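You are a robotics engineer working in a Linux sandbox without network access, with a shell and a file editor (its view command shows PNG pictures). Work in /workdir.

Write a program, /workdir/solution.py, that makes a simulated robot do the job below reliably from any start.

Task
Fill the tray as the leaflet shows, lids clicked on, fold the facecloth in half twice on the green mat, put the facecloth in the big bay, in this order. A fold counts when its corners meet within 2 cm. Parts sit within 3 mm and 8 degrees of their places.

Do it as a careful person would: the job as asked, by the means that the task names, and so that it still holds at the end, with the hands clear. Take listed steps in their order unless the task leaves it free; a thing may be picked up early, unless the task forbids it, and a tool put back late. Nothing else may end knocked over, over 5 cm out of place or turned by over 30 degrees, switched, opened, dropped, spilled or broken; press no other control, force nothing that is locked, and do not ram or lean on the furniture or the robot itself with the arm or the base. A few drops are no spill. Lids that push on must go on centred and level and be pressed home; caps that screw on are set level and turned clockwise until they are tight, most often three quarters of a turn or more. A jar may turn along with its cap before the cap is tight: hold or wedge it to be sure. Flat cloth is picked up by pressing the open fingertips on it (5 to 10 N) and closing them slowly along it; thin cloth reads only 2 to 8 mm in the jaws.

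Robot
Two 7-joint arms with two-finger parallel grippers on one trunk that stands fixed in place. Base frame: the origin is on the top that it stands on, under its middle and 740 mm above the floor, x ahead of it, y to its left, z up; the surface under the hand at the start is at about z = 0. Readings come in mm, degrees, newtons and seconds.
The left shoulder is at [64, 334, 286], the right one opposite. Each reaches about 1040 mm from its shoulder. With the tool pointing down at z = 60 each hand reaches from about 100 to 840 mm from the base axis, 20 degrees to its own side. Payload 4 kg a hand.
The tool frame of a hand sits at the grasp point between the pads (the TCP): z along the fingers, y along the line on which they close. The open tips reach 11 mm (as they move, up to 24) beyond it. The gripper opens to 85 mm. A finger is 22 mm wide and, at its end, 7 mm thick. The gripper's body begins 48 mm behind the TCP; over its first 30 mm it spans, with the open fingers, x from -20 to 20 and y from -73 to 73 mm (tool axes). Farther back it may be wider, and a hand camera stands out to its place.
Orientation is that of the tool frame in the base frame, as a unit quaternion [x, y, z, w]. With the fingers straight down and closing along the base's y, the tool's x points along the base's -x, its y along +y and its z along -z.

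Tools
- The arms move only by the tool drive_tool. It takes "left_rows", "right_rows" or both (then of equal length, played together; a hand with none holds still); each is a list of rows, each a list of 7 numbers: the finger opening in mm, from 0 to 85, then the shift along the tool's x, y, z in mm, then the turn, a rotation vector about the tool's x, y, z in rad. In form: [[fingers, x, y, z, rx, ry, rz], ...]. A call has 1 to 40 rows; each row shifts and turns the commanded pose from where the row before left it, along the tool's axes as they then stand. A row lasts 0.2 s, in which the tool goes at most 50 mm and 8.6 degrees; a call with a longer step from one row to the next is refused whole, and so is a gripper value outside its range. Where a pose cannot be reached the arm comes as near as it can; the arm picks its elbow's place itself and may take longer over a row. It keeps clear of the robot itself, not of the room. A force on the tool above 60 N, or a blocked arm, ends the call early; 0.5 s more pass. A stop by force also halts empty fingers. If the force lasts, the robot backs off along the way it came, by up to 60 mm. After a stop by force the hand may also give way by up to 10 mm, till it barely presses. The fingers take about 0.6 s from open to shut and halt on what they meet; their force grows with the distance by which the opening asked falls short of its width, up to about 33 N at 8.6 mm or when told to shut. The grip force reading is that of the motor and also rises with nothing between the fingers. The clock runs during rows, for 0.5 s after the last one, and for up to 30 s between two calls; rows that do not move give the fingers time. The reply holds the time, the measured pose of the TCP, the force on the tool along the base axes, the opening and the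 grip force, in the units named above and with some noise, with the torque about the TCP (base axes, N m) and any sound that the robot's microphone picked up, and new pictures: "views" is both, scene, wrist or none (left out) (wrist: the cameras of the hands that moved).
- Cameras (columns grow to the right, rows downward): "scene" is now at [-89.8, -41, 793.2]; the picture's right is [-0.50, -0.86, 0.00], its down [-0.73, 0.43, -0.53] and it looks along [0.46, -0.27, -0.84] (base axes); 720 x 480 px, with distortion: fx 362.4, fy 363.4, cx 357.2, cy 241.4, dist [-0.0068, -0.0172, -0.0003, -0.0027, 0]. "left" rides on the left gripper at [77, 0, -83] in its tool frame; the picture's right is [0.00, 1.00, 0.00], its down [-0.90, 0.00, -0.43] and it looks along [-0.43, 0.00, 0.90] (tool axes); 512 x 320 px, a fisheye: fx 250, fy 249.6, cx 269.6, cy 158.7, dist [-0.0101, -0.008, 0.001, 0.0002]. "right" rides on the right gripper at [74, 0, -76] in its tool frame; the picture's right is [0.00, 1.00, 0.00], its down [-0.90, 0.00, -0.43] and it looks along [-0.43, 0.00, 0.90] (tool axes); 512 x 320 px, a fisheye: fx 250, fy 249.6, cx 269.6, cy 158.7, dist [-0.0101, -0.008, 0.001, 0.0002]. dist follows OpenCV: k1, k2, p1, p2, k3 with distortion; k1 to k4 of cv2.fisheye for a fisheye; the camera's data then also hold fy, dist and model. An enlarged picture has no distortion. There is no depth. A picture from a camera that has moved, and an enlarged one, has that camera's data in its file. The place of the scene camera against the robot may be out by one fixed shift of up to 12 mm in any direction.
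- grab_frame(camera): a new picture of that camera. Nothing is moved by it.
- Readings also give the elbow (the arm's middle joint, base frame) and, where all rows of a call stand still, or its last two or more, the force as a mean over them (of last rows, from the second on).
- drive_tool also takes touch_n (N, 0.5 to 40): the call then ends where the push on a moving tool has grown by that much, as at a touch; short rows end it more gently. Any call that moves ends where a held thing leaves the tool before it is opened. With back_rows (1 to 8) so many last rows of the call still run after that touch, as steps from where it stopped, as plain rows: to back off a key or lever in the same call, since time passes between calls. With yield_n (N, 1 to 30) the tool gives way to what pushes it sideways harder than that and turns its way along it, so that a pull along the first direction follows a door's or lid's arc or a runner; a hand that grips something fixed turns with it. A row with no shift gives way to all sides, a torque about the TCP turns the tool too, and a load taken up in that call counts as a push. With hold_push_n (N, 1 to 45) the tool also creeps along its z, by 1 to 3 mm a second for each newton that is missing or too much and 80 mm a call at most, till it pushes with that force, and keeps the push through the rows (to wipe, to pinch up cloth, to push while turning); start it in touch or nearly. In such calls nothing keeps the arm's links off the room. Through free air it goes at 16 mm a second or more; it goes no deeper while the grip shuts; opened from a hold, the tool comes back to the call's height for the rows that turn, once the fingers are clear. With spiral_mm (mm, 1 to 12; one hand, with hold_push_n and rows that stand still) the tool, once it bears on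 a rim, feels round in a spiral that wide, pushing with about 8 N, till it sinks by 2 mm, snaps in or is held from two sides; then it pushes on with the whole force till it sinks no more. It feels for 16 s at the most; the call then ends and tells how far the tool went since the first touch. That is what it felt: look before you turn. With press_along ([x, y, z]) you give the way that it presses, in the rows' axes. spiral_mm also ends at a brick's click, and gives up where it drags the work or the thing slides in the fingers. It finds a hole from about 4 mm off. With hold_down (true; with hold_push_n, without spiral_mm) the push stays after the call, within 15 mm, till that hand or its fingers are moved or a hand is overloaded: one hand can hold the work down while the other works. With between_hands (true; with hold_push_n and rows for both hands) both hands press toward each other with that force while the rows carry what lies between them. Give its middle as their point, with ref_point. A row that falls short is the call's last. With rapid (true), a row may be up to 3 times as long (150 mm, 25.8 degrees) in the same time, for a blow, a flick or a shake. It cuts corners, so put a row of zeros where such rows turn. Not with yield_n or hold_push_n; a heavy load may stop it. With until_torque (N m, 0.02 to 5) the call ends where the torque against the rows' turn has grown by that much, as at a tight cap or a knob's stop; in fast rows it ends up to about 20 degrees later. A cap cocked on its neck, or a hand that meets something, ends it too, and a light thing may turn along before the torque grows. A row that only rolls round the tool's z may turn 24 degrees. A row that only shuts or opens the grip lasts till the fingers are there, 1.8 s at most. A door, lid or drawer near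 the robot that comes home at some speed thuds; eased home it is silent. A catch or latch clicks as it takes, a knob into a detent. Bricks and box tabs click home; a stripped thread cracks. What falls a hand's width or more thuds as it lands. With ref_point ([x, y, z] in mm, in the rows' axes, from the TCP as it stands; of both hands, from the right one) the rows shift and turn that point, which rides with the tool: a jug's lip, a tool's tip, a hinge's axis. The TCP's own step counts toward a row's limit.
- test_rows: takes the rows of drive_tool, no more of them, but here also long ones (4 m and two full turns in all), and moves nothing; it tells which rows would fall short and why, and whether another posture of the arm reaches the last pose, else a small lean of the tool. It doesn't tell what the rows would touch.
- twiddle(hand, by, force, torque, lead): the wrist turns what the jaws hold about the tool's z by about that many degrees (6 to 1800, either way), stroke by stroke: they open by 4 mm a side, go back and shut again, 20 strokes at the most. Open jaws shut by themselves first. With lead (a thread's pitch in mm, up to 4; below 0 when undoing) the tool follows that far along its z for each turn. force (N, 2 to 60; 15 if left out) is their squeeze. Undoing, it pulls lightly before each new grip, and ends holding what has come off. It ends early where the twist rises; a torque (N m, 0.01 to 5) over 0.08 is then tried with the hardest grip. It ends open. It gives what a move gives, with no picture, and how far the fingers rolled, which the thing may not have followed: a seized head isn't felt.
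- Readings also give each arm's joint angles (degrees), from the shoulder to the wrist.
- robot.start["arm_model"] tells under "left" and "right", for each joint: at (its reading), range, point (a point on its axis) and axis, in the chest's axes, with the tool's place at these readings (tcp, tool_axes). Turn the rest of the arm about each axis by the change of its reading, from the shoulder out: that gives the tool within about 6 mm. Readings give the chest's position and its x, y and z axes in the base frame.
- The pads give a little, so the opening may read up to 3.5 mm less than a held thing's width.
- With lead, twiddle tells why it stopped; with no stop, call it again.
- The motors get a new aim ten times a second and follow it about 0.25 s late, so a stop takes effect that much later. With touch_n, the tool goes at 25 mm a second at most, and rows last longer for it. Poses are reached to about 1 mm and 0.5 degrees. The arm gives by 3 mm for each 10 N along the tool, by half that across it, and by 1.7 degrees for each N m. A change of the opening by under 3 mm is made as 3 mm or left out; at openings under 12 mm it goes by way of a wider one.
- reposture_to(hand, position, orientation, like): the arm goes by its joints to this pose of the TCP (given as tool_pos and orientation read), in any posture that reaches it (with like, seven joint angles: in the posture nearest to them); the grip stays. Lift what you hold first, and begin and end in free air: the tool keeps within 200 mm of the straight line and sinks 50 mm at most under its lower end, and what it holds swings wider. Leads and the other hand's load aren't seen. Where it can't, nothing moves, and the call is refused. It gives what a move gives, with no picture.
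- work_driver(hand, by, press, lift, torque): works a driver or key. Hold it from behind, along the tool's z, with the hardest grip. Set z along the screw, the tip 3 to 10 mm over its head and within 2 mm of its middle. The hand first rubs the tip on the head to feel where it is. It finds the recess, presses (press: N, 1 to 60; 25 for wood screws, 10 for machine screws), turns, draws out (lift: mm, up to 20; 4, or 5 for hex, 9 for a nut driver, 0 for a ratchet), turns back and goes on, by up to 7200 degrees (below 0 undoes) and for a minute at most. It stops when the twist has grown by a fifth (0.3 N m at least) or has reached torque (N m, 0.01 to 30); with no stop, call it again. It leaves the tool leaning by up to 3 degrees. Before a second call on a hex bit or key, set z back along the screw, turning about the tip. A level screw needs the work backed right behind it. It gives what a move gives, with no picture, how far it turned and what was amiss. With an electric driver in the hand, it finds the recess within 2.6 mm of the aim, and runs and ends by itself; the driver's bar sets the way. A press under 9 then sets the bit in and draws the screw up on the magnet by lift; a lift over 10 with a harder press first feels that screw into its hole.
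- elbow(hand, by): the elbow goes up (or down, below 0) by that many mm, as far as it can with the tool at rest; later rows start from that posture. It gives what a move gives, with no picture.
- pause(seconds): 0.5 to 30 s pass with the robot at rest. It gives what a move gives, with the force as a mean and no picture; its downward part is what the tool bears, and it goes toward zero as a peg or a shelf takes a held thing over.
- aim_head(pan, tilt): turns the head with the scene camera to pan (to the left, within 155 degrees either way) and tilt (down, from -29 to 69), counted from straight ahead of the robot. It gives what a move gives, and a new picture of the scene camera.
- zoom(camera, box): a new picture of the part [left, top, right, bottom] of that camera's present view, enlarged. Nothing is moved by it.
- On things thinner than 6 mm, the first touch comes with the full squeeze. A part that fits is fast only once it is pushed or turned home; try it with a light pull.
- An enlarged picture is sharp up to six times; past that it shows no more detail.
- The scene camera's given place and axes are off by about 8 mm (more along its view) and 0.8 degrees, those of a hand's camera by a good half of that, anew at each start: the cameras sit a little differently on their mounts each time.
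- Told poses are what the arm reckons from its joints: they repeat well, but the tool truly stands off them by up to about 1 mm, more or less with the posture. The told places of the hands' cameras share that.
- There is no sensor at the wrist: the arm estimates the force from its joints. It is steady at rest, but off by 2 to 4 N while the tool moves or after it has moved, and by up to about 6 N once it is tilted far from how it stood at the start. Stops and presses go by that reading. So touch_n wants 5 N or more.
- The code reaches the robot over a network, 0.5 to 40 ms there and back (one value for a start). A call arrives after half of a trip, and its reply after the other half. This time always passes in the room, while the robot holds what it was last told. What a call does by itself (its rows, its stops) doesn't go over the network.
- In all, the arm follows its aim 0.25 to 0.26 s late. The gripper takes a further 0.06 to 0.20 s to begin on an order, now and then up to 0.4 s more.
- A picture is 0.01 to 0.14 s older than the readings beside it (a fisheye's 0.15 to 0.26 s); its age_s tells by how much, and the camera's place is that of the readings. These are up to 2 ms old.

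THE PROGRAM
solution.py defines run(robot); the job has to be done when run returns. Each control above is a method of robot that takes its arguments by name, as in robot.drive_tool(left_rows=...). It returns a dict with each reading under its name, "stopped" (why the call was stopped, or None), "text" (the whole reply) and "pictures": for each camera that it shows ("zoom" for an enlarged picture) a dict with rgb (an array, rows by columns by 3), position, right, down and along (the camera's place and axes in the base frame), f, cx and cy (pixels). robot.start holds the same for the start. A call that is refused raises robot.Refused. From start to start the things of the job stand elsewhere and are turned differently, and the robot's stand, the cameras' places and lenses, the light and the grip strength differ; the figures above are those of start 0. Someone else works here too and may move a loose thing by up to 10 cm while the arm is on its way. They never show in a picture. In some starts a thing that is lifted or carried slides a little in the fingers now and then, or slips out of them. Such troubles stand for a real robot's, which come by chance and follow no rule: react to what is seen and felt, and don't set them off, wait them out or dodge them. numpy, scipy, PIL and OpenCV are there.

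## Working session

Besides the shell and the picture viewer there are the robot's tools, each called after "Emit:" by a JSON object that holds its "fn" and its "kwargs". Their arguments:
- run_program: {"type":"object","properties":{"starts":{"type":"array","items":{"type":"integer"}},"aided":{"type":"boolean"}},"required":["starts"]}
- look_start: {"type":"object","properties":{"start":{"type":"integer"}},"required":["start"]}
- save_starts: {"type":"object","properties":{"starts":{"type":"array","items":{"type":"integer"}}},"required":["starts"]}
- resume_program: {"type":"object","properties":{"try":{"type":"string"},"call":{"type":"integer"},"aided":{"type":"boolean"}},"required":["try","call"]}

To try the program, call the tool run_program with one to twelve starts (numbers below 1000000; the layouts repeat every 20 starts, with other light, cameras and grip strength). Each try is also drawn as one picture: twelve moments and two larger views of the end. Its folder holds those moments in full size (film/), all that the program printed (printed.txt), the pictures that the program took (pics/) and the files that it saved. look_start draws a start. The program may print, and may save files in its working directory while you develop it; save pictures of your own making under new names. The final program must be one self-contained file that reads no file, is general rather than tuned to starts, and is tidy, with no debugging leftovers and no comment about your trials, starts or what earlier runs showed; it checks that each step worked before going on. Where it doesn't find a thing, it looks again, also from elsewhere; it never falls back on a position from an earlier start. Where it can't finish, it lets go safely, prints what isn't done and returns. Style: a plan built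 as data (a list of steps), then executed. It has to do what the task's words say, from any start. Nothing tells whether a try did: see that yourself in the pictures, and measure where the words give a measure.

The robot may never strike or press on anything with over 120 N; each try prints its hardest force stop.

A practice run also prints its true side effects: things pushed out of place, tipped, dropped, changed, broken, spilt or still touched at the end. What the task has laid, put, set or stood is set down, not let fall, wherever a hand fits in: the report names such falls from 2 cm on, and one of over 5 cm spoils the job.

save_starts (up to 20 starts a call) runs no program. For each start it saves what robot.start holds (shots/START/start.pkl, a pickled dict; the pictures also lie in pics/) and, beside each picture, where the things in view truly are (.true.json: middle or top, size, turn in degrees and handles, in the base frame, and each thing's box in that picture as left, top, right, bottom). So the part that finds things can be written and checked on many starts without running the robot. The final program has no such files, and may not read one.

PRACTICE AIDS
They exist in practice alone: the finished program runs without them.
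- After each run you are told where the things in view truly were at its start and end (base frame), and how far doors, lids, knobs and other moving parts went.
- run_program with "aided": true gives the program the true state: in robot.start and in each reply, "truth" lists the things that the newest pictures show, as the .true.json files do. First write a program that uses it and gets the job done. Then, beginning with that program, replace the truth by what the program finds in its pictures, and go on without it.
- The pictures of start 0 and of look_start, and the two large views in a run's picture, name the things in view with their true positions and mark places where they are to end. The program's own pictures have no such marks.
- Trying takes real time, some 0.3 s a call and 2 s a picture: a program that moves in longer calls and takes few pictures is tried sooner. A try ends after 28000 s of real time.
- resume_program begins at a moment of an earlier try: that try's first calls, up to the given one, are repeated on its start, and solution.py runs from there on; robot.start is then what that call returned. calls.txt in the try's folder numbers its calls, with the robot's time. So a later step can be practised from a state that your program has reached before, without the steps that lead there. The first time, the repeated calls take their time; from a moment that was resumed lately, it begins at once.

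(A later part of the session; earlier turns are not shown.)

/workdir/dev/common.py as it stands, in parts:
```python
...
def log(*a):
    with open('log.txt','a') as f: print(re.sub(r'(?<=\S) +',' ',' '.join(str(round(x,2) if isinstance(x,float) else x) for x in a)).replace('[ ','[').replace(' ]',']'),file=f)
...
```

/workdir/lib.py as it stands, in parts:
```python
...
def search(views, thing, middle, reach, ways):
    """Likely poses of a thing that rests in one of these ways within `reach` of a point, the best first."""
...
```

Emit:
{"fn": "run_program", "kwargs": {"starts": [0,1,2,3,4,5,7,9,12,15,17,18], "aided": true}}

```text
start 0: the program ran to its end; ended at 281 s after 118 calls; force stops 0; side effects: face towel is still touched; picture: runs/017_start0/film.png
truly, at the start (base frame, mm): soap case middle [451.0, -696.0, 10.0], turned 165.0 degrees; soap bar middle [649.0, -738.0, 12.0], turned 161.0 degrees; pocket comb middle [645.0, -601.0, 25.0], turned 45.0 degrees; toothbrush middle [582.0, -664.0, 68.0], turned -45.0 degrees; toothpaste tube middle [745.0, -601.0, 45.0], turned 160.0 degrees; balm stick middle [549.0, -762.0, 26.0], turned 20.0 degrees; soap case lid middle [627.0, -503.0, 11.0], turned 29.0 degrees; toothbrush cap middle [511.0, -811.0, 32.0], turned -115.0 degrees; balm cap middle [526.0, -600.0, 11.0], turned 88.0 degrees; facecloth middle [205.0, -238.0, 22.0], its own corners [[247.0, -168.0, 12.0], [242.0, -257.0, 2.0], [291.0, -222.0, 3.0], [63.0, -239.0, 3.0]], 24% lying open; green mat top [173.0, -251.0, 0.0], turned -45.0 degrees; big bay top [444.0, -440.0, 8.0], turned -45.0 degrees; tray middle [400.0, -484.0, 17.0], turned -45.0 degrees; brush holder middle [626.0, -620.0, 15.0], turned -45.0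 degrees; wash set leaflet middle [649.0, -260.0, 133.0], turned -38.0 degrees
truly, at the end (base frame, mm): soap case middle [451.0, -696.0, 10.0], turned 165.0 degrees; soap bar middle [649.0, -738.0, 12.0], turned 161.0 degrees; pocket comb middle [645.0, -601.0, 25.0], turned 45.0 degrees; toothbrush middle [582.0, -664.0, 68.0], turned -45.0 degrees; toothpaste tube middle [745.0, -601.0, 45.0], turned 160.0 degrees; balm stick middle [549.0, -762.0, 26.0], turned 20.0 degrees; soap case lid middle [627.0, -503.0, 11.0], turned 29.0 degrees; toothbrush cap middle [511.0, -811.0, 32.0], turned -115.0 degrees; balm cap middle [526.0, -600.0, 11.0], turned 88.0 degrees; facecloth middle [136.0, -313.0, 18.0], its own corners [[179.0, -417.0, 3.0], [-5.0, -273.0, 40.0], [2.0, -298.0, 15.0], [236.0, -394.0, 3.0]], 28% lying open; green mat top [173.0, -251.0, 0.0], turned -45.0 degrees; big bay top [444.0, -440.0, 8.0], turned -45.0 degrees; tray middle [400.0, -484.0, 17.0], turned -45.0 degrees; brush holder middle [626.0, -620.0, 15.0], turned -45.0 degrees; wash set leaflet middle [649.0, -260.0, 133.0], turned -38.0 degrees

start 1: the program ran to its end; ended at 372 s after 134 calls; force stops 0; side effects: face towel is still touched; picture: runs/017_start1/film.png
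truly, at the start (base frame, mm): soap case middle [489.0, -744.0, 10.0], turned -19.0 degrees; soap bar middle [476.0, -626.0, 12.0], turned 48.0 degrees; pocket comb middle [714.0, -501.0, 25.0], turned 42.0 degrees; toothbrush middle [648.0, -560.0, 68.0], turned -48.0 degrees; toothpaste tube middle [535.0, -660.0, 45.0], turned 161.0 degrees; balm stick middle [566.0, -812.0, 26.0], turned -52.0 degrees; soap case lid middle [798.0, -573.0, 11.0], turned 29.0 degrees; toothbrush cap middle [395.0, -692.0, 32.0], turned 159.0 degrees; balm cap middle [631.0, -651.0, 11.0], turned 28.0 degrees; facecloth middle [143.0, -178.0, 21.0], its own corners [[129.0, -112.0, 22.0], [180.0, -174.0, 2.0], [165.0, -120.0, 3.0], [18.0, -249.0, 6.0]], 24% lying open; green mat top [173.0, -251.0, 0.0], turned -45.0 degrees; big bay top [444.0, -440.0, 8.0], turned -45.0 degrees; wash set leaflet middle [630.0, -140.0, 133.0], turned -40.0 degrees; tray middle [400.0, -484.0, 17.0], turned -45.0 degrees; brush holder middle [694.0, -519.0, 15.0], turned -48.0 degrees
truly, at the end (base frame, mm): soap case middle [489.0, -744.0, 10.0], turned -19.0 degrees; soap bar middle [476.0, -626.0, 12.0], turned 48.0 degrees; pocket comb middle [714.0, -501.0, 25.0], turned 42.0 degrees; toothbrush middle [648.0, -560.0, 68.0], turned -48.0 degrees; toothpaste tube middle [535.0, -660.0, 45.0], turned 161.0 degrees; balm stick middle [566.0, -812.0, 26.0], turned -52.0 degrees; soap case lid middle [798.0, -573.0, 11.0], turned 29.0 degrees; toothbrush cap middle [395.0, -692.0, 32.0], turned 159.0 degrees; balm cap middle [631.0, -651.0, 11.0], turned 28.0 degrees; facecloth middle [179.0, -286.0, 16.0], its own corners [[230.0, -365.0, 17.0], [85.0, -234.0, 20.0], [242.0, -361.0,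 18.0], [348.0, -222.0, 3.0]], 30% lying open; green mat top [173.0, -251.0, 0.0], turned -45.0 degrees; big bay top [444.0, -440.0, 8.0], turned -45.0 degrees; tray middle [400.0, -484.0, 17.0], turned -45.0 degrees

start 2: the program ran to its end; ended at 279 s after 108 calls; force stops 0; side effects: none; picture: runs/017_start2/film.png
truly, at the start (base frame, mm): soap case middle [435.0, -702.0, 10.0], turned -146.0 degrees; soap bar middle [595.0, -874.0, 12.0], turned -51.0 degrees; pocket comb middle [631.0, -599.0, 25.0], turned 48.0 degrees; toothbrush middle [572.0, -666.0, 68.0], turned -42.0 degrees; toothpaste tube middle [609.0, -502.0, 45.0], turned -21.0 degrees; balm stick middle [707.0, -724.0, 26.0], turned 53.0 degrees; soap case lid middle [552.0, -564.0, 11.0], turned -145.0 degrees; toothbrush cap middle [698.0, -651.0, 32.0], turned 70.0 degrees; balm cap middle [490.0, -610.0, 11.0], turned 170.0 degrees; facecloth middle [112.0, -214.0, 21.0], its own corners [[109.0, -142.0, 18.0], [152.0, -211.0, 2.0], [170.0, -147.0, 3.0], [-18.0, -282.0, 5.0]], 24% lying open; green mat top [173.0, -251.0, 0.0], turned -45.0 degrees; big bay top [444.0, -440.0, 8.0], turned -45.0 degrees; tray middle [400.0, -484.0, 17.0], turned -45.0 degrees; wash set leaflet middle [668.0, -296.0, 133.0], turned -46.0 degrees; brush holder middle [613.0, -619.0, 15.0], turned -42.0 degrees
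truly, at the end (base frame, mm): soap case middle [435.0, -702.0, 10.0], turned -146.0 degrees; soap bar middle [595.0, -874.0, 12.0], turned -51.0 degrees; pocket comb middle [631.0, -599.0, 25.0], turned 48.0 degrees; toothbrush middle [572.0, -666.0, 68.0], turned -42.0 degrees; toothpaste tube middle [609.0, -502.0, 45.0], turned -21.0 degrees; balm stick middle [707.0, -724.0, 26.0], turned 53.0 degrees; soap case lid middle [552.0, -564.0, 11.0], turned -145.0 degrees; toothbrush cap middle [698.0, -651.0, 32.0], turned 70.0 degrees; balm cap middle [490.0, -610.0, 11.0], turned 170.0 degrees; facecloth middle [263.0, -216.0, 15.0], its own corners [[259.0, -54.0, 5.0], [378.0, -245.0, 3.0], [330.0, -289.0, 9.0], [262.0, -240.0, 36.0]], 34% lying open; green mat top [173.0, -251.0, 0.0], turned -45.0 degrees; big bay top [444.0, -440.0, 8.0], turned -45.0 degrees; tray middle [400.0, -484.0, 17.0], turned -45.0 degrees; wash set leaflet middle [668.0, -296.0, 133.0], turned -46.0 degrees

start 3: the program ran to its end; ended at 410 s after 142 calls; force stops 0; side effects: face towel is still touched; picture: runs/017_start3/film.png
truly, at the start (base frame, mm): soap case middle [610.0, -789.0, 10.0], turned -41.0 degrees; soap bar middle [439.0, -735.0, 12.0], turned 168.0 degrees; pocket comb middle [627.0, -637.0, 25.0], turned 41.0 degrees; toothbrush middle [559.0, -695.0, 68.0], turned -49.0 degrees; toothpaste tube middle [720.0, -729.0, 45.0], turned 119.0 degrees; balm stick middle [691.0, -681.0, 26.0], turned 130.0 degrees; soap case lid middle [579.0, -547.0, 11.0], turned 67.0 degrees; toothbrush cap middle [394.0, -682.0, 32.0], turned 125.0 degrees; balm cap middle [744.0, -649.0, 11.0], turned 90.0 degrees; facecloth middle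 [186.0, -208.0, 22.0], its own corners [[202.0, -138.0, 18.0], [224.0, -219.0, 2.0], [253.0, -166.0, 3.0], [41.0, -217.0, 5.0]], 23% lying open; green mat top [173.0, -251.0, 0.0], turned -45.0 degrees; big bay top [444.0, -440.0, 8.0], turned -45.0 degrees; wash set leaflet middle [609.0, -259.0, 133.0], turned -48.0 degrees; tray middle [400.0, -484.0, 17.0], turned -45.0 degrees
truly, at the end (base frame, mm): soap case middle [610.0, -789.0, 10.0], turned -41.0 degrees; soap bar middle [439.0, -735.0, 12.0], turned 168.0 degrees; pocket comb middle [629.0, -639.0, 25.0], turned 41.0 degrees; toothbrush middle [561.0, -698.0, 68.0], turned -49.0 degrees; toothpaste tube middle [720.0, -729.0, 45.0], turned 119.0 degrees; balm stick middle [691.0, -681.0, 26.0], turned 130.0 degrees; soap case lid middle [595.0, -593.0, 11.0], turned 50.0 degrees; toothbrush cap middle [392.0, -703.0, 32.0], turned 120.0 degrees; balm cap middle [744.0, -649.0, 11.0], turned 90.0 degrees; facecloth middle [237.0, -307.0, 11.0], its own corners [[259.0, -120.0, 3.0], [358.0, -357.0, 6.0], [298.0, -406.0, 22.0], [101.0, -258.0, 14.0]], 66% lying open; green mat top [173.0, -251.0, 0.0], turned -45.0 degrees; big bay top [332.0, -564.0, 8.0], turned -105.0 degrees; tray middle [271.0, -548.0, 17.0], turned -105.0 degrees; wash set leaflet middle [609.0, -259.0, 133.0], turned -48.0 degrees

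start 4: the program ran to its end; ended at 294 s after 115 calls; force stops 0; side effects: none; picture: runs/017_start4/film.png
truly, at the start (base frame, mm): soap case middle [652.0, -790.0, 10.0], turned -26.0 degrees; soap bar middle [477.0, -673.0, 12.0], turned -144.0 degrees; pocket comb middle [620.0, -631.0, 25.0], turned 41.0 degrees; toothbrush middle [552.0, -689.0, 68.0], turned -49.0 degrees; toothpaste tube middle [523.0, -575.0, 45.0], turned -4.0 degrees; balm stick middle [685.0, -554.0, 26.0], turned 51.0 degrees; soap case lid middle [619.0, -510.0, 11.0], turned 46.0 degrees; toothbrush cap middle [697.0, -640.0, 32.0], turned 169.0 degrees; balm cap middle [523.0, -820.0, 11.0], turned 55.0 degrees; facecloth middle [95.0, -212.0, 22.0], its own corners [[120.0, -147.0, 14.0], [130.0, -225.0, 3.0], [141.0, -170.0, 4.0], [-48.0, -223.0, 3.0]], 23% lying open; green mat top [173.0, -251.0, 0.0], turned -45.0 degrees; big bay top [444.0, -440.0, 8.0], turned -45.0 degrees; tray middle [400.0, -484.0, 17.0], turned -45.0 degrees; wash set leaflet middle [671.0, -256.0, 133.0], turned -50.0 degrees; brush holder middle [599.0, -648.0, 15.0], turned -49.0 degrees
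truly, at the end (base frame, mm): soap case middle [652.0, -790.0, 10.0], turned -26.0 degrees; soap bar middle [477.0, -673.0, 12.0], turned -144.0 degrees; pocket comb middle [620.0, -631.0, 25.0], turned 41.0 degrees; toothbrush middle [552.0, -689.0, 68.0], turned -49.0 degrees; toothpaste tube middle [523.0, -575.0, 45.0], turned -4.0 degrees; balm stick middle [685.0, -554.0, 26.0], turned 51.0 degrees; soap case lid middle [619.0, -510.0, 11.0], turned 46.0 degrees; toothbrush cap middle [697.0, -640.0, 32.0], turned 169.0 degrees; balm cap middle [523.0, -820.0, 11.0], turned 55.0 degrees; facecloth middle [206.0, -303.0, 9.0], its own corners [[261.0, -218.0, 3.0], [306.0, -466.0, 29.0], [303.0, -187.0, 3.0], [10.0, -228.0, 3.0]], 55% lying open; green mat top [173.0, -251.0, 0.0], turned -45.0 degrees; big bay top [444.0, -440.0, 8.0], turned -45.0 degrees; tray middle [400.0, -485.0, 17.0], turned -45.0 degrees; brush holder middle [599.0, -648.0, 15.0], turned -49.0 degrees; wash set leaflet middle [671.0, -256.0, 133.0], turned -50.0 degrees

start 5: the program ran to its end; ended at 360 s after 130 calls; force stops 0; side effects: face towel is still touched; picture: runs/017_start5/film.png
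truly, at the start (base frame, mm): soap case middle [457.0, -745.0, 10.0], turned 107.0 degrees; soap bar middle [794.0, -536.0, 12.0], turned 44.0 degrees; pocket comb middle [652.0, -585.0, 25.0], turned 45.0 degrees; toothbrush middle [589.0, -648.0, 68.0], turned -45.0 degrees; toothpaste tube middle [717.0, -668.0, 45.0], turned 119.0 degrees; balm stick middle [497.0, -842.0, 26.0], turned -81.0 degrees; soap case lid middle [571.0, -538.0, 11.0], turned 32.0 degrees; toothbrush cap middle [556.0, -789.0, 32.0], turned -141.0 degrees; balm cap middle [488.0, -675.0, 11.0], turned -118.0 degrees; facecloth middle [156.0, -165.0, 21.0], its own corners [[152.0, -96.0, 18.0], [195.0, -163.0, 2.0], [220.0, -100.0, 3.0], [25.0, -233.0, 4.0]], 24% lying open; green mat top [173.0, -251.0, 0.0], turned -45.0 degrees; big bay top [444.0, -440.0, 8.0], turned -45.0 degrees; wash set leaflet middle [592.0, -166.0, 133.0], turned -61.0 degrees; tray middle [400.0, -484.0, 17.0], turned -45.0 degrees; brush holder middle [633.0, -605.0, 15.0], turned -45.0 degrees
truly, at the end (base frame, mm): soap case middle [457.0, -745.0, 10.0], turned 107.0 degrees; soap bar middle [794.0, -536.0, 12.0], turned 44.0 degrees; pocket comb middle [652.0, -585.0, 25.0], turned 45.0 degrees; toothbrush middle [589.0, -648.0, 68.0], turned -45.0 degrees; toothpaste tube middle [717.0, -668.0, 45.0], turned 119.0 degrees; balm stick middle [497.0, -842.0, 26.0], turned -81.0 degrees; soap case lid middle [571.0, -538.0, 11.0], turned 32.0 degrees; toothbrush cap middle [556.0, -789.0, 32.0], turned -141.0 degrees; balm cap middle [488.0, -675.0, 11.0], turned -118.0 degrees; facecloth middle [326.0, -147.0, 41.0], its own corners [[238.0, -123.0, 37.0], [483.0, -253.0, 29.0], [318.0, -227.0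, 3.0], [222.0, -86.0, 99.0]], 31% lying open; green mat top [173.0, -251.0, 0.0], turned -45.0 degrees; big bay top [444.0, -440.0, 8.0], turned -45.0 degrees; wash set leaflet middle [592.0, -166.0, 133.0], turned -61.0 degrees

start 7: the program ran to its end; ended at 377 s after 148 calls; force stops 0; side effects: none; picture: runs/017_start7/film.png
truly, at the start (base frame, mm): soap case middle [455.0, -725.0, 10.0], turned 30.0 degrees; soap bar middle [526.0, -578.0, 12.0], turned -110.0 degrees; pocket comb middle [629.0, -592.0, 25.0], turned 47.0 degrees; toothbrush middle [569.0, -658.0, 68.0], turned -43.0 degrees; toothpaste tube middle [596.0, -836.0, 45.0], turned -50.0 degrees; balm stick middle [611.0, -784.0, 26.0], turned 1.0 degrees; soap case lid middle [656.0, -452.0, 11.0], turned 40.0 degrees; toothbrush cap middle [513.0, -822.0, 32.0], turned 110.0 degrees; balm cap middle [710.0, -637.0, 11.0], turned 44.0 degrees; facecloth middle [148.0, -167.0, 21.0], its own corners [[135.0, -90.0, 11.0], [186.0, -160.0, 2.0], [202.0, -99.0, 3.0], [20.0, -246.0, 5.0]], 23% lying open; green mat top [173.0, -251.0, 0.0], turned -45.0 degrees; big bay top [444.0, -440.0, 8.0], turned -45.0 degrees; wash set leaflet middle [664.0, -208.0, 133.0], turned -44.0 degrees; tray middle [400.0, -484.0, 17.0], turned -45.0 degrees
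truly, at the end (base frame, mm): soap case middle [455.0, -725.0, 10.0], turned 30.0 degrees; soap bar middle [526.0, -578.0, 12.0], turned -110.0 degrees; pocket comb middle [629.0, -592.0, 25.0], turned 47.0 degrees; toothbrush middle [569.0, -658.0, 68.0], turned -43.0 degrees; toothpaste tube middle [596.0, -836.0, 45.0], turned -50.0 degrees; balm stick middle [611.0, -784.0, 26.0], turned 1.0 degrees; soap case lid middle [656.0, -452.0, 11.0], turned 40.0 degrees; toothbrush cap middle [513.0, -822.0, 32.0], turned 110.0 degrees; balm cap middle [710.0, -637.0, 11.0], turned 44.0 degrees; facecloth middle [408.0, -391.0, 22.0], its own corners [[408.0, -271.0, 3.0], [516.0, -447.0, 41.0], [506.0, -500.0, 11.0], [413.0, -282.0, 4.0]], 39% lying open; green mat top [173.0, -251.0, 0.0], turned -45.0 degrees; big bay top [444.0, -440.0, 8.0], turned -45.0 degrees; tray middle [400.0, -484.0, 17.0], turned -45.0 degrees; wash set leaflet middle [664.0, -208.0, 133.0], turned -44.0 degrees; brush holder middle [611.0, -612.0, 15.0], turned -43.0 degrees

start 9: the program ran to its end; ended at 410 s after 148 calls; force stops 0; side effects: face towel is still touched; picture: runs/017_start9/film.png
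truly, at the start (base frame, mm): soap case middle [441.0, -678.0, 10.0], turned 62.0 degrees; soap bar middle [690.0, -456.0, 12.0], turned -48.0 degrees; pocket comb middle [652.0, -585.0, 25.0], turned 45.0 degrees; toothbrush middle [589.0, -648.0, 68.0], turned -45.0 degrees; toothpaste tube middle [540.0, -842.0, 45.0], turned 11.0 degrees; balm stick middle [297.0, -676.0, 26.0], turned -77.0 degrees; soap case lid middle [728.0, -666.0, 11.0], turned 73.0 degrees; toothbrush cap middle [556.0, -549.0, 32.0], turned -74.0 degrees; balm cap middle [528.0, -581.0, 11.0], turned 147.0 degrees; facecloth middle [137.0, -183.0, 23.0], its own corners [[159.0, -119.0, 21.0], [173.0, -197.0, 3.0], [193.0, -131.0, 3.0], [11.0, -203.0, 4.0]], 22% lying open; green mat top [173.0, -251.0, 0.0], turned -45.0 degrees; big bay top [444.0, -440.0, 8.0], turned -45.0 degrees; wash set leaflet middle [521.0, -166.0, 133.0], turned -53.0 degrees; tray middle [400.0, -484.0, 17.0], turned -45.0 degrees
truly, at the end (base frame, mm): soap case middle [441.0, -678.0, 10.0], turned 62.0 degrees; soap bar middle [690.0, -456.0, 12.0], turned -48.0 degrees; pocket comb middle [652.0, -585.0, 25.0], turned 45.0 degrees; toothbrush middle [589.0, -648.0, 68.0], turned -45.0 degrees; toothpaste tube middle [540.0, -842.0, 45.0], turned 11.0 degrees; balm stick middle [297.0, -676.0, 26.0], turned -77.0 degrees; soap case lid middle [728.0, -666.0, 11.0], turned 73.0 degrees; toothbrush cap middle [556.0, -549.0, 32.0], turned -74.0 degrees; balm cap middle [528.0, -581.0, 11.0], turned 147.0 degrees; facecloth middle [315.0, -231.0, 16.0], its own corners [[353.0, -244.0, 7.0], [381.0, -244.0, 20.0], [292.0, -222.0, 30.0], [387.0, -268.0, 3.0]], 23% lying open; green mat top [173.0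, -251.0, 0.0], turned -45.0 degrees; big bay top [444.0, -440.0, 8.0], turned -45.0 degrees; wash set leaflet middle [521.0, -166.0, 133.0], turned -53.0 degrees; tray middle [400.0, -484.0, 17.0], turned -45.0 degrees

start 12: the program ran to its end; ended at 313 s after 124 calls; force stops 0; side effects: none; picture: runs/017_start12/film.png
truly, at the start (base frame, mm): soap case middle [645.0, -754.0, 10.0], turned 18.0 degrees; soap bar middle [489.0, -608.0, 12.0], turned -124.0 degrees; pocket comb middle [649.0, -570.0, 25.0], turned 45.0 degrees; toothbrush middle [586.0, -633.0, 68.0], turned -45.0 degrees; toothpaste tube middle [542.0, -825.0, 45.0], turned -63.0 degrees; balm stick middle [430.0, -668.0, 26.0], turned -74.0 degrees; soap case lid middle [704.0, -644.0, 11.0], turned -33.0 degrees; toothbrush cap middle [650.0, -449.0, 32.0], turned 142.0 degrees; balm cap middle [593.0, -521.0, 11.0], turned -121.0 degrees; facecloth middle [187.0, -161.0, 23.0], its own corners [[164.0, -38.0, 9.0], [219.0, -179.0, 3.0], [249.0, -121.0, 3.0], [62.0, -149.0, 4.0]], 24% lying open; green mat top [173.0, -251.0, 0.0], turned -45.0 degrees; big bay top [444.0, -440.0, 8.0], turned -45.0 degrees; tray middle [400.0, -484.0, 17.0], turned -45.0 degrees; brush holder middle [630.0, -589.0, 15.0], turned -45.0 degrees; wash set leaflet middle [676.0, -239.0, 133.0], turned -46.0 degrees
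truly, at the end (base frame, mm): soap case middle [645.0, -754.0, 10.0], turned 18.0 degrees; soap bar middle [489.0, -608.0, 12.0], turned -124.0 degrees; pocket comb middle [649.0, -570.0, 25.0], turned 45.0 degrees; toothbrush middle [586.0, -633.0, 68.0], turned -45.0 degrees; toothpaste tube middle [542.0, -825.0, 45.0], turned -63.0 degrees; balm stick middle [430.0, -668.0, 26.0], turned -74.0 degrees; soap case lid middle [704.0, -644.0, 11.0], turned -33.0 degrees; toothbrush cap middle [650.0, -449.0, 32.0], turned 142.0 degrees; balm cap middle [593.0, -521.0, 11.0], turned -121.0 degrees; facecloth middle [410.0, -378.0, 22.0], its own corners [[410.0, -209.0, 10.0], [510.0, -377.0, 28.0], [475.0, -415.0, 37.0], [400.0, -252.0, 13.0]], 40% lying open; green mat top [173.0, -251.0, 0.0], turned -45.0 degrees; big bay top [444.0, -440.0, 8.0], turned -45.0 degrees; tray middle [400.0, -484.0, 17.0], turned -45.0 degrees; wash set leaflet middle [676.0, -239.0, 133.0], turned -46.0 degrees; brush holder middle [630.0, -589.0, 15.0], turned -45.0 degrees

start 15: the program ran to its end; ended at 225 s after 88 calls; force stops 0; side effects: none; picture: runs/017_start15/film.png
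truly, at the start (base frame, mm): soap case middle [481.0, -649.0, 10.0], turned 41.0 degrees; soap bar middle [520.0, -774.0, 12.0], turned -137.0 degrees; pocket comb middle [676.0, -572.0, 25.0], turned 36.0 degrees; toothbrush middle [604.0, -625.0, 68.0], turned -54.0 degrees; toothpaste tube middle [742.0, -637.0, 45.0], turned 90.0 degrees; balm stick middle [496.0, -853.0, 26.0], turned 14.0 degrees; soap case lid middle [558.0, -549.0, 11.0], turned 49.0 degrees; toothbrush cap middle [617.0, -718.0, 32.0], turned -36.0 degrees; balm cap middle [346.0, -711.0, 11.0], turned -114.0 degrees; facecloth middle [183.0, -225.0, 20.0], its own corners [[195.0, -157.0, 19.0], [221.0, -231.0, 2.0], [237.0, -175.0, 3.0], [44.0, -266.0, 4.0]], 24% lying open; green mat top [173.0, -251.0, 0.0], turned -45.0 degrees; big bay top [444.0, -440.0, 8.0], turned -45.0 degrees; wash set leaflet middle [607.0, -143.0, 133.0], turned -52.0 degrees; tray middle [400.0, -484.0, 17.0], turned -45.0 degrees
truly, at the end (base frame, mm): soap case middle [481.0, -649.0, 10.0], turned 41.0 degrees; soap bar middle [520.0, -774.0, 12.0], turned -137.0 degrees; pocket comb middle [676.0, -572.0, 25.0], turned 36.0 degrees; toothbrush middle [604.0, -625.0, 68.0], turned -54.0 degrees; toothpaste tube middle [742.0, -637.0, 45.0], turned 90.0 degrees; balm stick middle [496.0, -853.0, 26.0], turned 14.0 degrees; soap case lid middle [558.0, -549.0, 11.0], turned 49.0 degrees; toothbrush cap middle [617.0, -718.0, 32.0], turned -36.0 degrees; balm cap middle [346.0, -711.0, 11.0], turned -114.0 degrees; facecloth middle [354.0, -267.0, 18.0], its own corners [[418.0, -214.0, 36.0], [437.0, -279.0, 3.0], [398.0, -303.0, 23.0], [440.0, -221.0, 29.0]], 25% lying open; green mat top [173.0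, -251.0, 0.0], turned -45.0 degrees; big bay top [444.0, -440.0, 8.0], turned -45.0 degrees; tray middle [400.0, -484.0, 17.0], turned -45.0 degrees; brush holder middle [654.0, -588.0, 15.0], turned -54.0 degrees; wash set leaflet middle [607.0, -143.0, 133.0], turned -52.0 degrees

start 17: the program ran to its end; ended at 390 s after 142 calls; force stops 0; side effects: face towel is still touched; picture: runs/017_start17/film.png
truly, at the start (base frame, mm): soap case middle [490.0, -744.0, 10.0], turned 166.0 degrees; soap bar middle [502.0, -601.0, 12.0], turned 18.0 degrees; pocket comb middle [676.0, -600.0, 25.0], turned 45.0 degrees; toothbrush middle [612.0, -662.0, 68.0], turned -45.0 degrees; toothpaste tube middle [732.0, -698.0, 45.0], turned -26.0 degrees; balm stick middle [618.0, -793.0, 26.0], turned -28.0 degrees; soap case lid middle [610.0, -537.0, 11.0], turned 54.0 degrees; toothbrush cap middle [393.0, -728.0, 32.0], turned -127.0 degrees; balm cap middle [642.0, -706.0, 11.0], turned 52.0 degrees; facecloth middle [127.0, -192.0, 25.0], its own corners [[146.0, -89.0, 3.0], [164.0, -211.0, 3.0], [191.0, -154.0, 3.0], [-4.0, -209.0, 3.0]], 23% lying open; green mat top [173.0, -251.0, 0.0], turned -45.0 degrees; big bay top [444.0, -440.0, 8.0], turned -45.0 degrees; tray middle [400.0, -484.0, 17.0], turned -45.0 degrees; wash set leaflet middle [648.0, -215.0, 133.0], turned -29.0 degrees; brush holder middle [657.0, -619.0, 15.0], turned -45.0 degrees
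truly, at the end (base frame, mm): soap case middle [490.0, -744.0, 10.0], turned 166.0 degrees; soap bar middle [502.0, -601.0, 12.0], turned 18.0 degrees; pocket comb middle [676.0, -600.0, 25.0], turned 45.0 degrees; toothbrush middle [612.0, -662.0, 68.0], turned -45.0 degrees; toothpaste tube middle [732.0, -698.0, 45.0], turned -26.0 degrees; balm stick middle [618.0, -793.0, 26.0], turned -28.0 degrees; soap case lid middle [610.0, -537.0, 11.0], turned 54.0 degrees; toothbrush cap middle [393.0, -728.0, 32.0], turned -127.0 degrees; balm cap middle [642.0, -706.0, 11.0], turned 52.0 degrees; facecloth middle [145.0, -290.0, 19.0], its own corners [[134.0, -415.0, 3.0], [118.0, -243.0, 17.0], [103.0, -261.0, 27.0], [279.0, -304.0, 5.0]], 24% lying open; green mat top [173.0, -251.0, 0.0], turned -45.0 degrees; big bay top [444.0, -440.0, 8.0], turned -45.0 degrees; tray middle [400.0, -484.0, 17.0], turned -45.0 degrees; wash set leaflet middle [648.0, -215.0, 133.0], turned -29.0 degrees

start 18: the program ran to its end; ended at 356 s after 131 calls; force stops 0; side effects: face towel is still touched; picture: runs/017_start18/film.png
truly, at the start (base frame, mm): soap case middle [484.0, -693.0, 10.0], turned 36.0 degrees; soap bar middle [568.0, -541.0, 12.0], turned 154.0 degrees; pocket comb middle [675.0, -565.0, 25.0], turned 47.0 degrees; toothbrush middle [615.0, -630.0, 68.0], turned -43.0 degrees; toothpaste tube middle [576.0, -716.0, 45.0], turned -153.0 degrees; balm stick middle [519.0, -837.0, 26.0], turned 16.0 degrees; soap case lid middle [694.0, -646.0, 11.0], turned -136.0 degrees; toothbrush cap middle [523.0, -625.0, 32.0], turned -43.0 degrees; balm cap middle [553.0, -767.0, 11.0], turned -104.0 degrees; facecloth middle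 [131.0, -196.0, 23.0], its own corners [[156.0, -103.0, 6.0], [170.0, -212.0, 3.0], [186.0, -154.0, 3.0], [0.0, -202.0, 3.0]], 21% lying open; green mat top [173.0, -251.0, 0.0], turned -45.0 degrees; big bay top [444.0, -440.0, 8.0], turned -45.0 degrees; wash set leaflet middle [566.0, -174.0, 133.0], turned -29.0 degrees; tray middle [400.0, -484.0, 17.0], turned -45.0 degrees; brush holder middle [657.0, -585.0, 15.0], turned -43.0 degrees
truly, at the end (base frame, mm): soap case middle [484.0, -693.0, 10.0], turned 36.0 degrees; soap bar middle [568.0, -541.0, 12.0], turned 154.0 degrees; pocket comb middle [675.0, -565.0, 25.0], turned 47.0 degrees; toothbrush middle [615.0, -630.0, 68.0], turned -43.0 degrees; toothpaste tube middle [576.0, -716.0, 45.0], turned -153.0 degrees; balm stick middle [519.0, -837.0, 26.0], turned 16.0 degrees; soap case lid middle [694.0, -646.0, 11.0], turned -136.0 degrees; toothbrush cap middle [523.0, -625.0, 32.0], turned -43.0 degrees; balm cap middle [553.0, -767.0, 11.0], turned -104.0 degrees; facecloth middle [215.0, -294.0, 8.0], its own corners [[186.0, -102.0, 8.0], [115.0, -275.0, 11.0], [281.0, -431.0, 9.0], [410.0, -290.0, 11.0]], 74% lying open; green mat top [173.0, -251.0, 0.0], turned -45.0 degrees; big bay top [444.0, -440.0, 8.0], turned -45.0 degrees; tray middle [400.0, -484.0, 17.0], turned -45.0 degrees; wash set leaflet middle [566.0, -174.0, 133.0], turned -29.0 degrees
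```

```bash
cd /workdir; cat > cl.py <<'E'
"""very compact cloth log"""
import sys,re
for run in sys.argv[1:]:
    L=open(f'/workdir/runs/{run}/log.txt').read().split('\n'); out=[]
    i=max([k for k,l in enumerate(L) if l.startswith(('find_mat','RESUMED'))]+[0])
    for l in L[i+1:]:
        l=l.strip(); n=re.search(r' n(\d+)',l); g=' '.join(re.findall(r'\b[lr]\d:\d+',l)); o=re.search(r'open 0?([\d.]+)',l)
        if l.startswith('see'): out.append(f"\n see{n[1]} {o and o[1]}")
        elif l.startswith('pinch'): out.append('P%s w%s %s'%(l.split()[1][0].upper(),re.search(r' w ([\d.]+)',l)[1],''.join(re.findall(r'\b%s(\d:\d+)'%l.split()[1][0],l))))
        elif l.startswith('led'):
            w=re.findall(r'\(([\d.]+), (\d+)\)',l); out.append('>'+''.join('LOST' if float(a)<1.3 else 'short'+b if int(b)>6 else '' for a,b in w))
        elif l.startswith('lay'): out.append('lay%.0f'%float(l.split()[1]))
        elif l.startswith('STOP'): out.append('' if 'left the tool' in l else l[:60])
        elif l.startswith('#'): out.append('' if 'left the tool' in l else 'guard' if 'other arm' in l else re.sub('hand out of reach, approached as far as the arm can :','',l)[:90])
        elif l.startswith(('half','over','hung')): out.append(l.split()[0])
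        elif l.startswith(('box','first','second','stow','END')) or 'Error' in l or 'Failed' in l: out.append(l[:70])
    print('==',run,re.sub(r'\n see(\d+ \S+ [^\n]*)\n see',r'\n see\1 | see',' '.join(out)))
E
python3 cl.py 017_start{0,1,2,3,4,5}
```

```text
== 017_start0 
 see38 .24 PL w14.7 0:31 > >  | see45 .33 PR w3.9 2:26 lay194 > > guard 
 see54 .18 guard  | see59 .19 guard PL w3.9 1:97 > > 
 see68 .4 PR w9.6 3:16 lay245 > > guard  | see77 .31 guard 
 see81 .31 PL w7.2 1:21 lay170 > >  | see90 .4 PR w8.7 3:113 lay200 > > guard 
 see99 .26 guard  | see101 .26 guard 
 see103 .26 guard  | see108 .28 guard 
 see110 .28 guard  | see112 .28 guard 
 see114 .28 guard  | see116 .28 guard 
 see118 .28 raise StepFailed("the first fold did not come right") <run_path>.StepFailed: the first fold did not come right END 280.8 1324.23
== 017_start1 
 see27 .24 PL w8.0 0:33 > >  | see34 .42 PR w4.0 2:28 lay260 > > 
 see43 .37 PL w4.8 3:7 lay170 > >  | see52 .48 PR w8.0 0:9 lay170 > > 
 see61 .54 PR w6.4 3:19 lay261 > > STOP 69 stopped in row 3 (left hand): the arm was blocked (a guard # 69 stops so far : 1 guard  | see70 .35 guard # 71 stops so far : 1 
 see72 .35 guard # 73 stops so far : 1 # 74 stops so far : 1 # 75 stops so far : 1  | see76 .35 # 77 stops so far : 1 # 78 stops so far : 1 # 79 stops so far : 1 # 80 stops so far : 1 
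 see81 .37 # 82 stops so far : 1 # 83 stops so far : 1 # 84 stops so far : 1 PL w14.1 2:8 # 85 stops so far : 1 > # 86 stops so far : 1 > # 87 stops so far : 1  | see88 .23 # 89 stops so far : 1 
 see90 .23 # 91 stops so far : 1  | see92 .23 # 93 stops so far : 1 # 94 stops so far : 1 # 95 stops so far : 1 # 96 stops so far : 1 
 see97 .26 # 98 stops so far : 1 # 99 stops so far : 1 # 100 stops so far : 1 PL w6.7 3:21 # 101 stops so far : 1 > # 102 stops so far : 1 > # 103 stops so far : 1  | see104 .48 # 105 stops so far : 1 # 106 stops so far : 1 # 107 stops so far : 1 PR w8.0 3:23 lay278 # 108 stops so far : 1 > # 109 stops so far : 1 > # 110 stops so far : 1 # 111 stops so far : 1 guard # 112 stops so far : 1 
 see113 .5 guard # 114 stops so far : 1 # 115 stops so far : 1 # 116 stops so far : 1 # 117 stops so far : 1 # 118 stops so far : 1 # 119 stops so far : 1 PL w4.0 1:14 lay284 # 120 left  row 7 (row 7: the arm would meet the robot's body; short by 3.0 mm and 2.0 deg # 120 stops so far : 1 # 121 left  row 1 (row 1: the arm would meet the robot's body; short by 6.0 mm and 7.0 deg # 121 stops so far : 1 >short382short345 # 122 stops so far : 1 # 123 stops so far : 1 > # 124 stops so far : 1 # 125 stops so far : 1 # 126 stops so far : 1  | see127 .4 # 128 stops so far : 1 # 129 stops so far : 1 # 130 stops so far : 1 PR w9.9 0:17 lay196 # 131 stops so far : 1 > # 132 stops so far : 1 > # 133 stops so far : 1 # 134 stops so far : 1 raise StepFailed("the facecloth could not be spread") <run_path>.StepFailed: the facecloth could not be spread END 372.0 2222.3
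== 017_start2 
 see27 .24 PL w9.7 2:24 > >  | see34 .19 
 see36 .19  | see38 .19 
 see43 .21 PL w3.3 3:36 > >  | see50 .67 PR w9.2 1:22 lay279 > > 
 see59 .4 PL w4.0 0:17 lay173 > >  | see68 .66 
 see73 .7 PL w7.7 3:11 PR w7.3 2:11 > > half half > over  | see91 .48 box [18.1 91.8 0.] 2.48 [306.1 144.6] 0.94 first_fold 91 237.4 792.44 PL w8.4 3:34 > half > over 
 see102 .34 box [45.9 107. 0.] -7.91 [268.2 152.6] 0.71 second_fold 102 260.0 897.15 PR w0.0 3:27 raise StepFailed("the folded facecloth was not caught") <run_path>.StepFailed: the folded facecloth was not caught END 278.9 1001.35
== 017_start3 
 see28 .23 PL w8.4 0:23 > >  | see35 .41 PR w4.8 2:19 lay255 > > STOP 43 stopped in row 3 (left hand): the arm was blocked (a guard # 43 the right upper arm leant on something, up to 6 N : # 43 stops so far : 1 guard 
 see44 .49 guard # 45 stops so far : 1 # 46 stops so far : 1 # 47 stops so far : 1  | see48 .49 # 49 stops so far : 1 # 50 stops so far : 1 # 51 stops so far : 1 PL w9.1 1:16 lay179 # 52 stops so far : 1 > # 53 stops so far : 1 > # 54 stops so far : 1 # 55 stops so far : 1 # 56 stops so far : 1 
 see57 .4 guard # 58 stops so far : 1 # 59 stops so far : 1 # 60 stops so far : 1 # 61 stops so far : 1 # 62 stops so far : 1 PR w7.2 2:25 lay184 # 63 stops so far : 1 > # 64 stops so far : 1 > # 65 stops so far : 1 # 66 stops so far : 1 # 67 stops so far : 1  | see68 .43 guard # 69 stops so far : 1 # 70 stops so far : 1 # 71 stops so far : 1 # 72 stops so far : 1 # 73 stops so far : 1 PR w3.1 2:13 lay205 # 74 stops so far : 1 > # 75 stops so far : 1 > # 76 stops so far : 1 # 77 stops so far : 1 # 78 stops so far : 1 
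 see79 .52 # 80 stops so far : 1 # 81 stops so far : 1 # 82 stops so far : 1 PL w6.5 0:18 lay298 # 83 stops so far : 1 > # 84 stops so far : 1 > # 85 stops so far : 1 # 86 stops so far : 1 # 87 stops so far : 1  | see88 .33 # 89 stops so far : 1 # 90 stops so far : 1 # 91 stops so far : 1 PL w7.9 1:15 lay175 # 92 stops so far : 1 > # 93 stops so far : 1 > # 94 stops so far : 1 # 95 stops so far : 1 guard # 96 stops so far : 1 
 see97 .3 # 98 stops so far : 1 # 99 stops so far : 1 # 100 stops so far : 1 PL w7.7 0:21 lay251 # 101 stops so far : 1 > # 102 stops so far : 1 > # 103 stops so far : 1 # 104 stops so far : 1 # 105 stops so far : 1  | see106 .21 # 107 stops so far : 1 # 108 stops so far : 1 # 109 stops so far : 1 PR w7.7 2:67 lay321 # 110 stops so far : 1 > # 111 stops so far : 1 > # 112 stops so far : 1 # 113 stops so far : 1 # 114 stops so far : 1 
 see115 .34 # 116 stops so far : 1 # 117 stops so far : 1 # 118 stops so far : 1 PR w2.9 2:34 lay173 # 119 stops so far : 1 > # 120 stops so far : 1 > # 121 stops so far : 1 # 122 stops so far : 1 # 123 stops so far : 1  | see124 .43 # 125 stops so far : 1 # 126 stops so far : 1 # 127 stops so far : 1 PL w6.5 3:20 lay179 # 128 stops so far : 1 > # 129 stops so far : 1 > # 130 stops so far : 1 # 131 stops so far : 1 # 132 stops so far : 1 
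 see133 .69 guard # 134 stops so far : 1 # 135 stops so far : 1 # 136 stops so far : 1 # 137 stops so far : 1 # 138 stops so far : 1 PR w10.1 2:60 lay180 # 139 stops so far : 1 > # 140 stops so far : 1 > # 141 stops so far : 1 # 142 stops so far : 1 if time.time()-T0>CAP[0]: raise TimeoutError TimeoutError END 409.9 2410.24
== 017_start4 
 see28 .23 PL w10.8 0:25 > >  | see35 .42 PR w6.3 2:30 lay238 > > guard 
 see44 .52 STOP 45 stopped in row 1 (left hand): the arm was blocked (a guard # 45 stops so far : 1 # 45 stopped in row 1 (left hand) : the arm was blocked (arm near the robot's body); the c # 46 stops so far : 1 # 47 stops so far : 1  | see48 .52 # 49 stops so far : 1 # 50 stops so far : 1 # 51 stops so far : 1 PL w6.6 1:18 lay170 # 52 stops so far : 1 > # 53 stops so far : 1 > # 54 stops so far : 1 # 55 stops so far : 1 # 56 stops so far : 1 
 see57 .52 # 58 stops so far : 1 # 59 stops so far : 1 # 60 stops so far : 1 PR w8.8 3:18 lay195 # 61 stops so far : 1 > # 62 stops so far : 1 > # 63 stops so far : 1 # 64 stops so far : 1 # 65 stops so far : 1  | see66 .27 # 67 stops so far : 1 # 68 stops so far : 1 # 69 stops so far : 1 PR w8.8 2:18 lay179 # 70 stops so far : 1 > # 71 stops so far : 1 > # 72 stops so far : 1 # 73 stops so far : 1 # 74 stops so far : 1 
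 see75 .27 # 76 stops so far : 1  | see77 .27 # 78 stops so far : 1 
 see79 .27 # 80 stops so far : 1 # 81 stops so far : 1 # 82 stops so far : 1 # 83 stops so far : 1  | see84 .29 # 85 stops so far : 1 # 86 stops so far : 1 # 87 stops so far : 1 PL w3.5 3:35 # 88 stops so far : 1 > # 89 stops so far : 1 > # 90 stops so far : 1 
 see91 .55 # 92 stops so far : 1 # 93 stops so far : 1 # 94 stops so far : 1 PR w7.3 1:21 lay321 # 95 stops so far : 1 > # 96 stops so far : 1 > # 97 stops so far : 1 # 98 stops so far : 1 # 99 stops so far : 1  | see100 .54 # 101 stops so far : 1 # 102 stops so far : 1 # 103 stops so far : 1 # 104 stops so far : 1 
 see105 .55 # 106 stops so far : 1  | see107 .55 # 108 stops so far : 1 
 see109 .55 # 110 stops so far : 1  | see111 .55 # 112 stops so far : 1 
 see113 .55 # 114 stops so far : 1  | see115 .55 raise StepFailed("the first fold did not come right") <run_path>.StepFailed: the first fold did not come right END 293.9 1358.87
== 017_start5 
 see27 .24 PL w8.1 2:26 > >  | see34 .24 PR w7.8 3:38 lay170 > > 
 see43 .24 PL w8.1 2:35 lay178 > >  | see52 .21 PR w10.4 0:18 lay196 > > 
 see61 .21 PR w11.1 0:9 lay199 > >  | see70 .23 PR w10.4 0:15 lay210 > > 
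 see79 .23 PL w7.0 1:15 lay266 > >  | see90 .26 
 see95 .28 PL w6.3 0:25 > >  | see102 .33 PR w4.8 1:28 lay238 STOP 106 stopped in row 11 (left hand): the arm was blocked  # 106 the left upper arm leant on something, up to 64 N : # 106 hardest press of base, trunk or arm so far : 62 N # 106 stops so far : 1 # 106 stopped in row 11 (left hand) : the arm was blocked (upper arm on something outside) >short247short282 guard # 107 hardest press of base, trunk or arm so far : 62 N # 107 stops so far : 1 >short273short266 # 108 hardest press of base, trunk or arm so far : 62 N # 108 stops so far : 1 guard # 109 hardest press of base, trunk or arm so far : 62 N # 109 stops so far : 1 guard # 110 hardest press of base, trunk or arm so far : 62 N # 110 stops so far : 1 
 see111 .26 # 112 hardest press of base, trunk or arm so far : 62 N # 112 stops so far : 1 # 113 hardest press of base, trunk or arm so far : 62 N # 113 stops so far : 1 # 114 hardest press of base, trunk or arm so far : 62 N # 114 stops so far : 1 PL w8.5 0:59 lay214 guard # 115 hardest press of base, trunk or arm so far : 62 N # 115 stops so far : 1 >short216short194 guard # 116 hardest press of base, trunk or arm so far : 62 N # 116 stops so far : 1 >short270short246 # 117 hardest press of base, trunk or arm so far : 62 N # 117 stops so far : 1 guard # 118 hardest press of base, trunk or arm so far : 62 N # 118 stops so far : 1 guard # 119 hardest press of base, trunk or arm so far : 62 N # 119 stops so far : 1  | see120 .33 STOP 121 stopped in row 4 (left hand): the arm was blocked ( # 121 the left forearm leant on something, up to 22 N : # 121 hardest press of base, trunk or arm so far : 62 N # 121 stops so far : 2 # 121 stopped in row 4 (left hand) : the arm was blocked (forearm on something outside); t STOP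 122 stopped in row 3 (left hand): the arm was blocked ( # 122 the left forearm leant on something, up to 58 N : # 122 hardest press of base, trunk or arm so far : 62 N # 122 stops so far : 3 # 122 stopped in row 3 (left hand) : the arm was blocked (forearm on something outside); t # 123 the left forearm leant on something, up to 7 N : # 123 hardest press of base, trunk or arm so far : 62 N # 123 stops so far : 3 # 124 hardest press of base, trunk or arm so far : 62 N # 124 stops so far : 3 # 125 hardest press of base, trunk or arm so far : 62 N # 125 stops so far : 3 PL w4.8 3:15 lay241 guard # 126 hardest press of base, trunk or arm so far : 62 N # 126 stops so far : 3 >short205short194 guard # 127 hardest press of base, trunk or arm so far : 62 N # 127 stops so far : 3 >short230short237 # 128 hardest press of base, trunk or arm so far : 62 N # 128 stops so far : 3 # 129 hardest press of base, trunk or arm so far : 62 N # 129 stops so far : 3 # 130 hardest press of base, trunk or arm so far : 62 N # 130 stops so far : 3 if time.time()-T0>CAP[0]: raise TimeoutError TimeoutError END 359.7 2421.1
```

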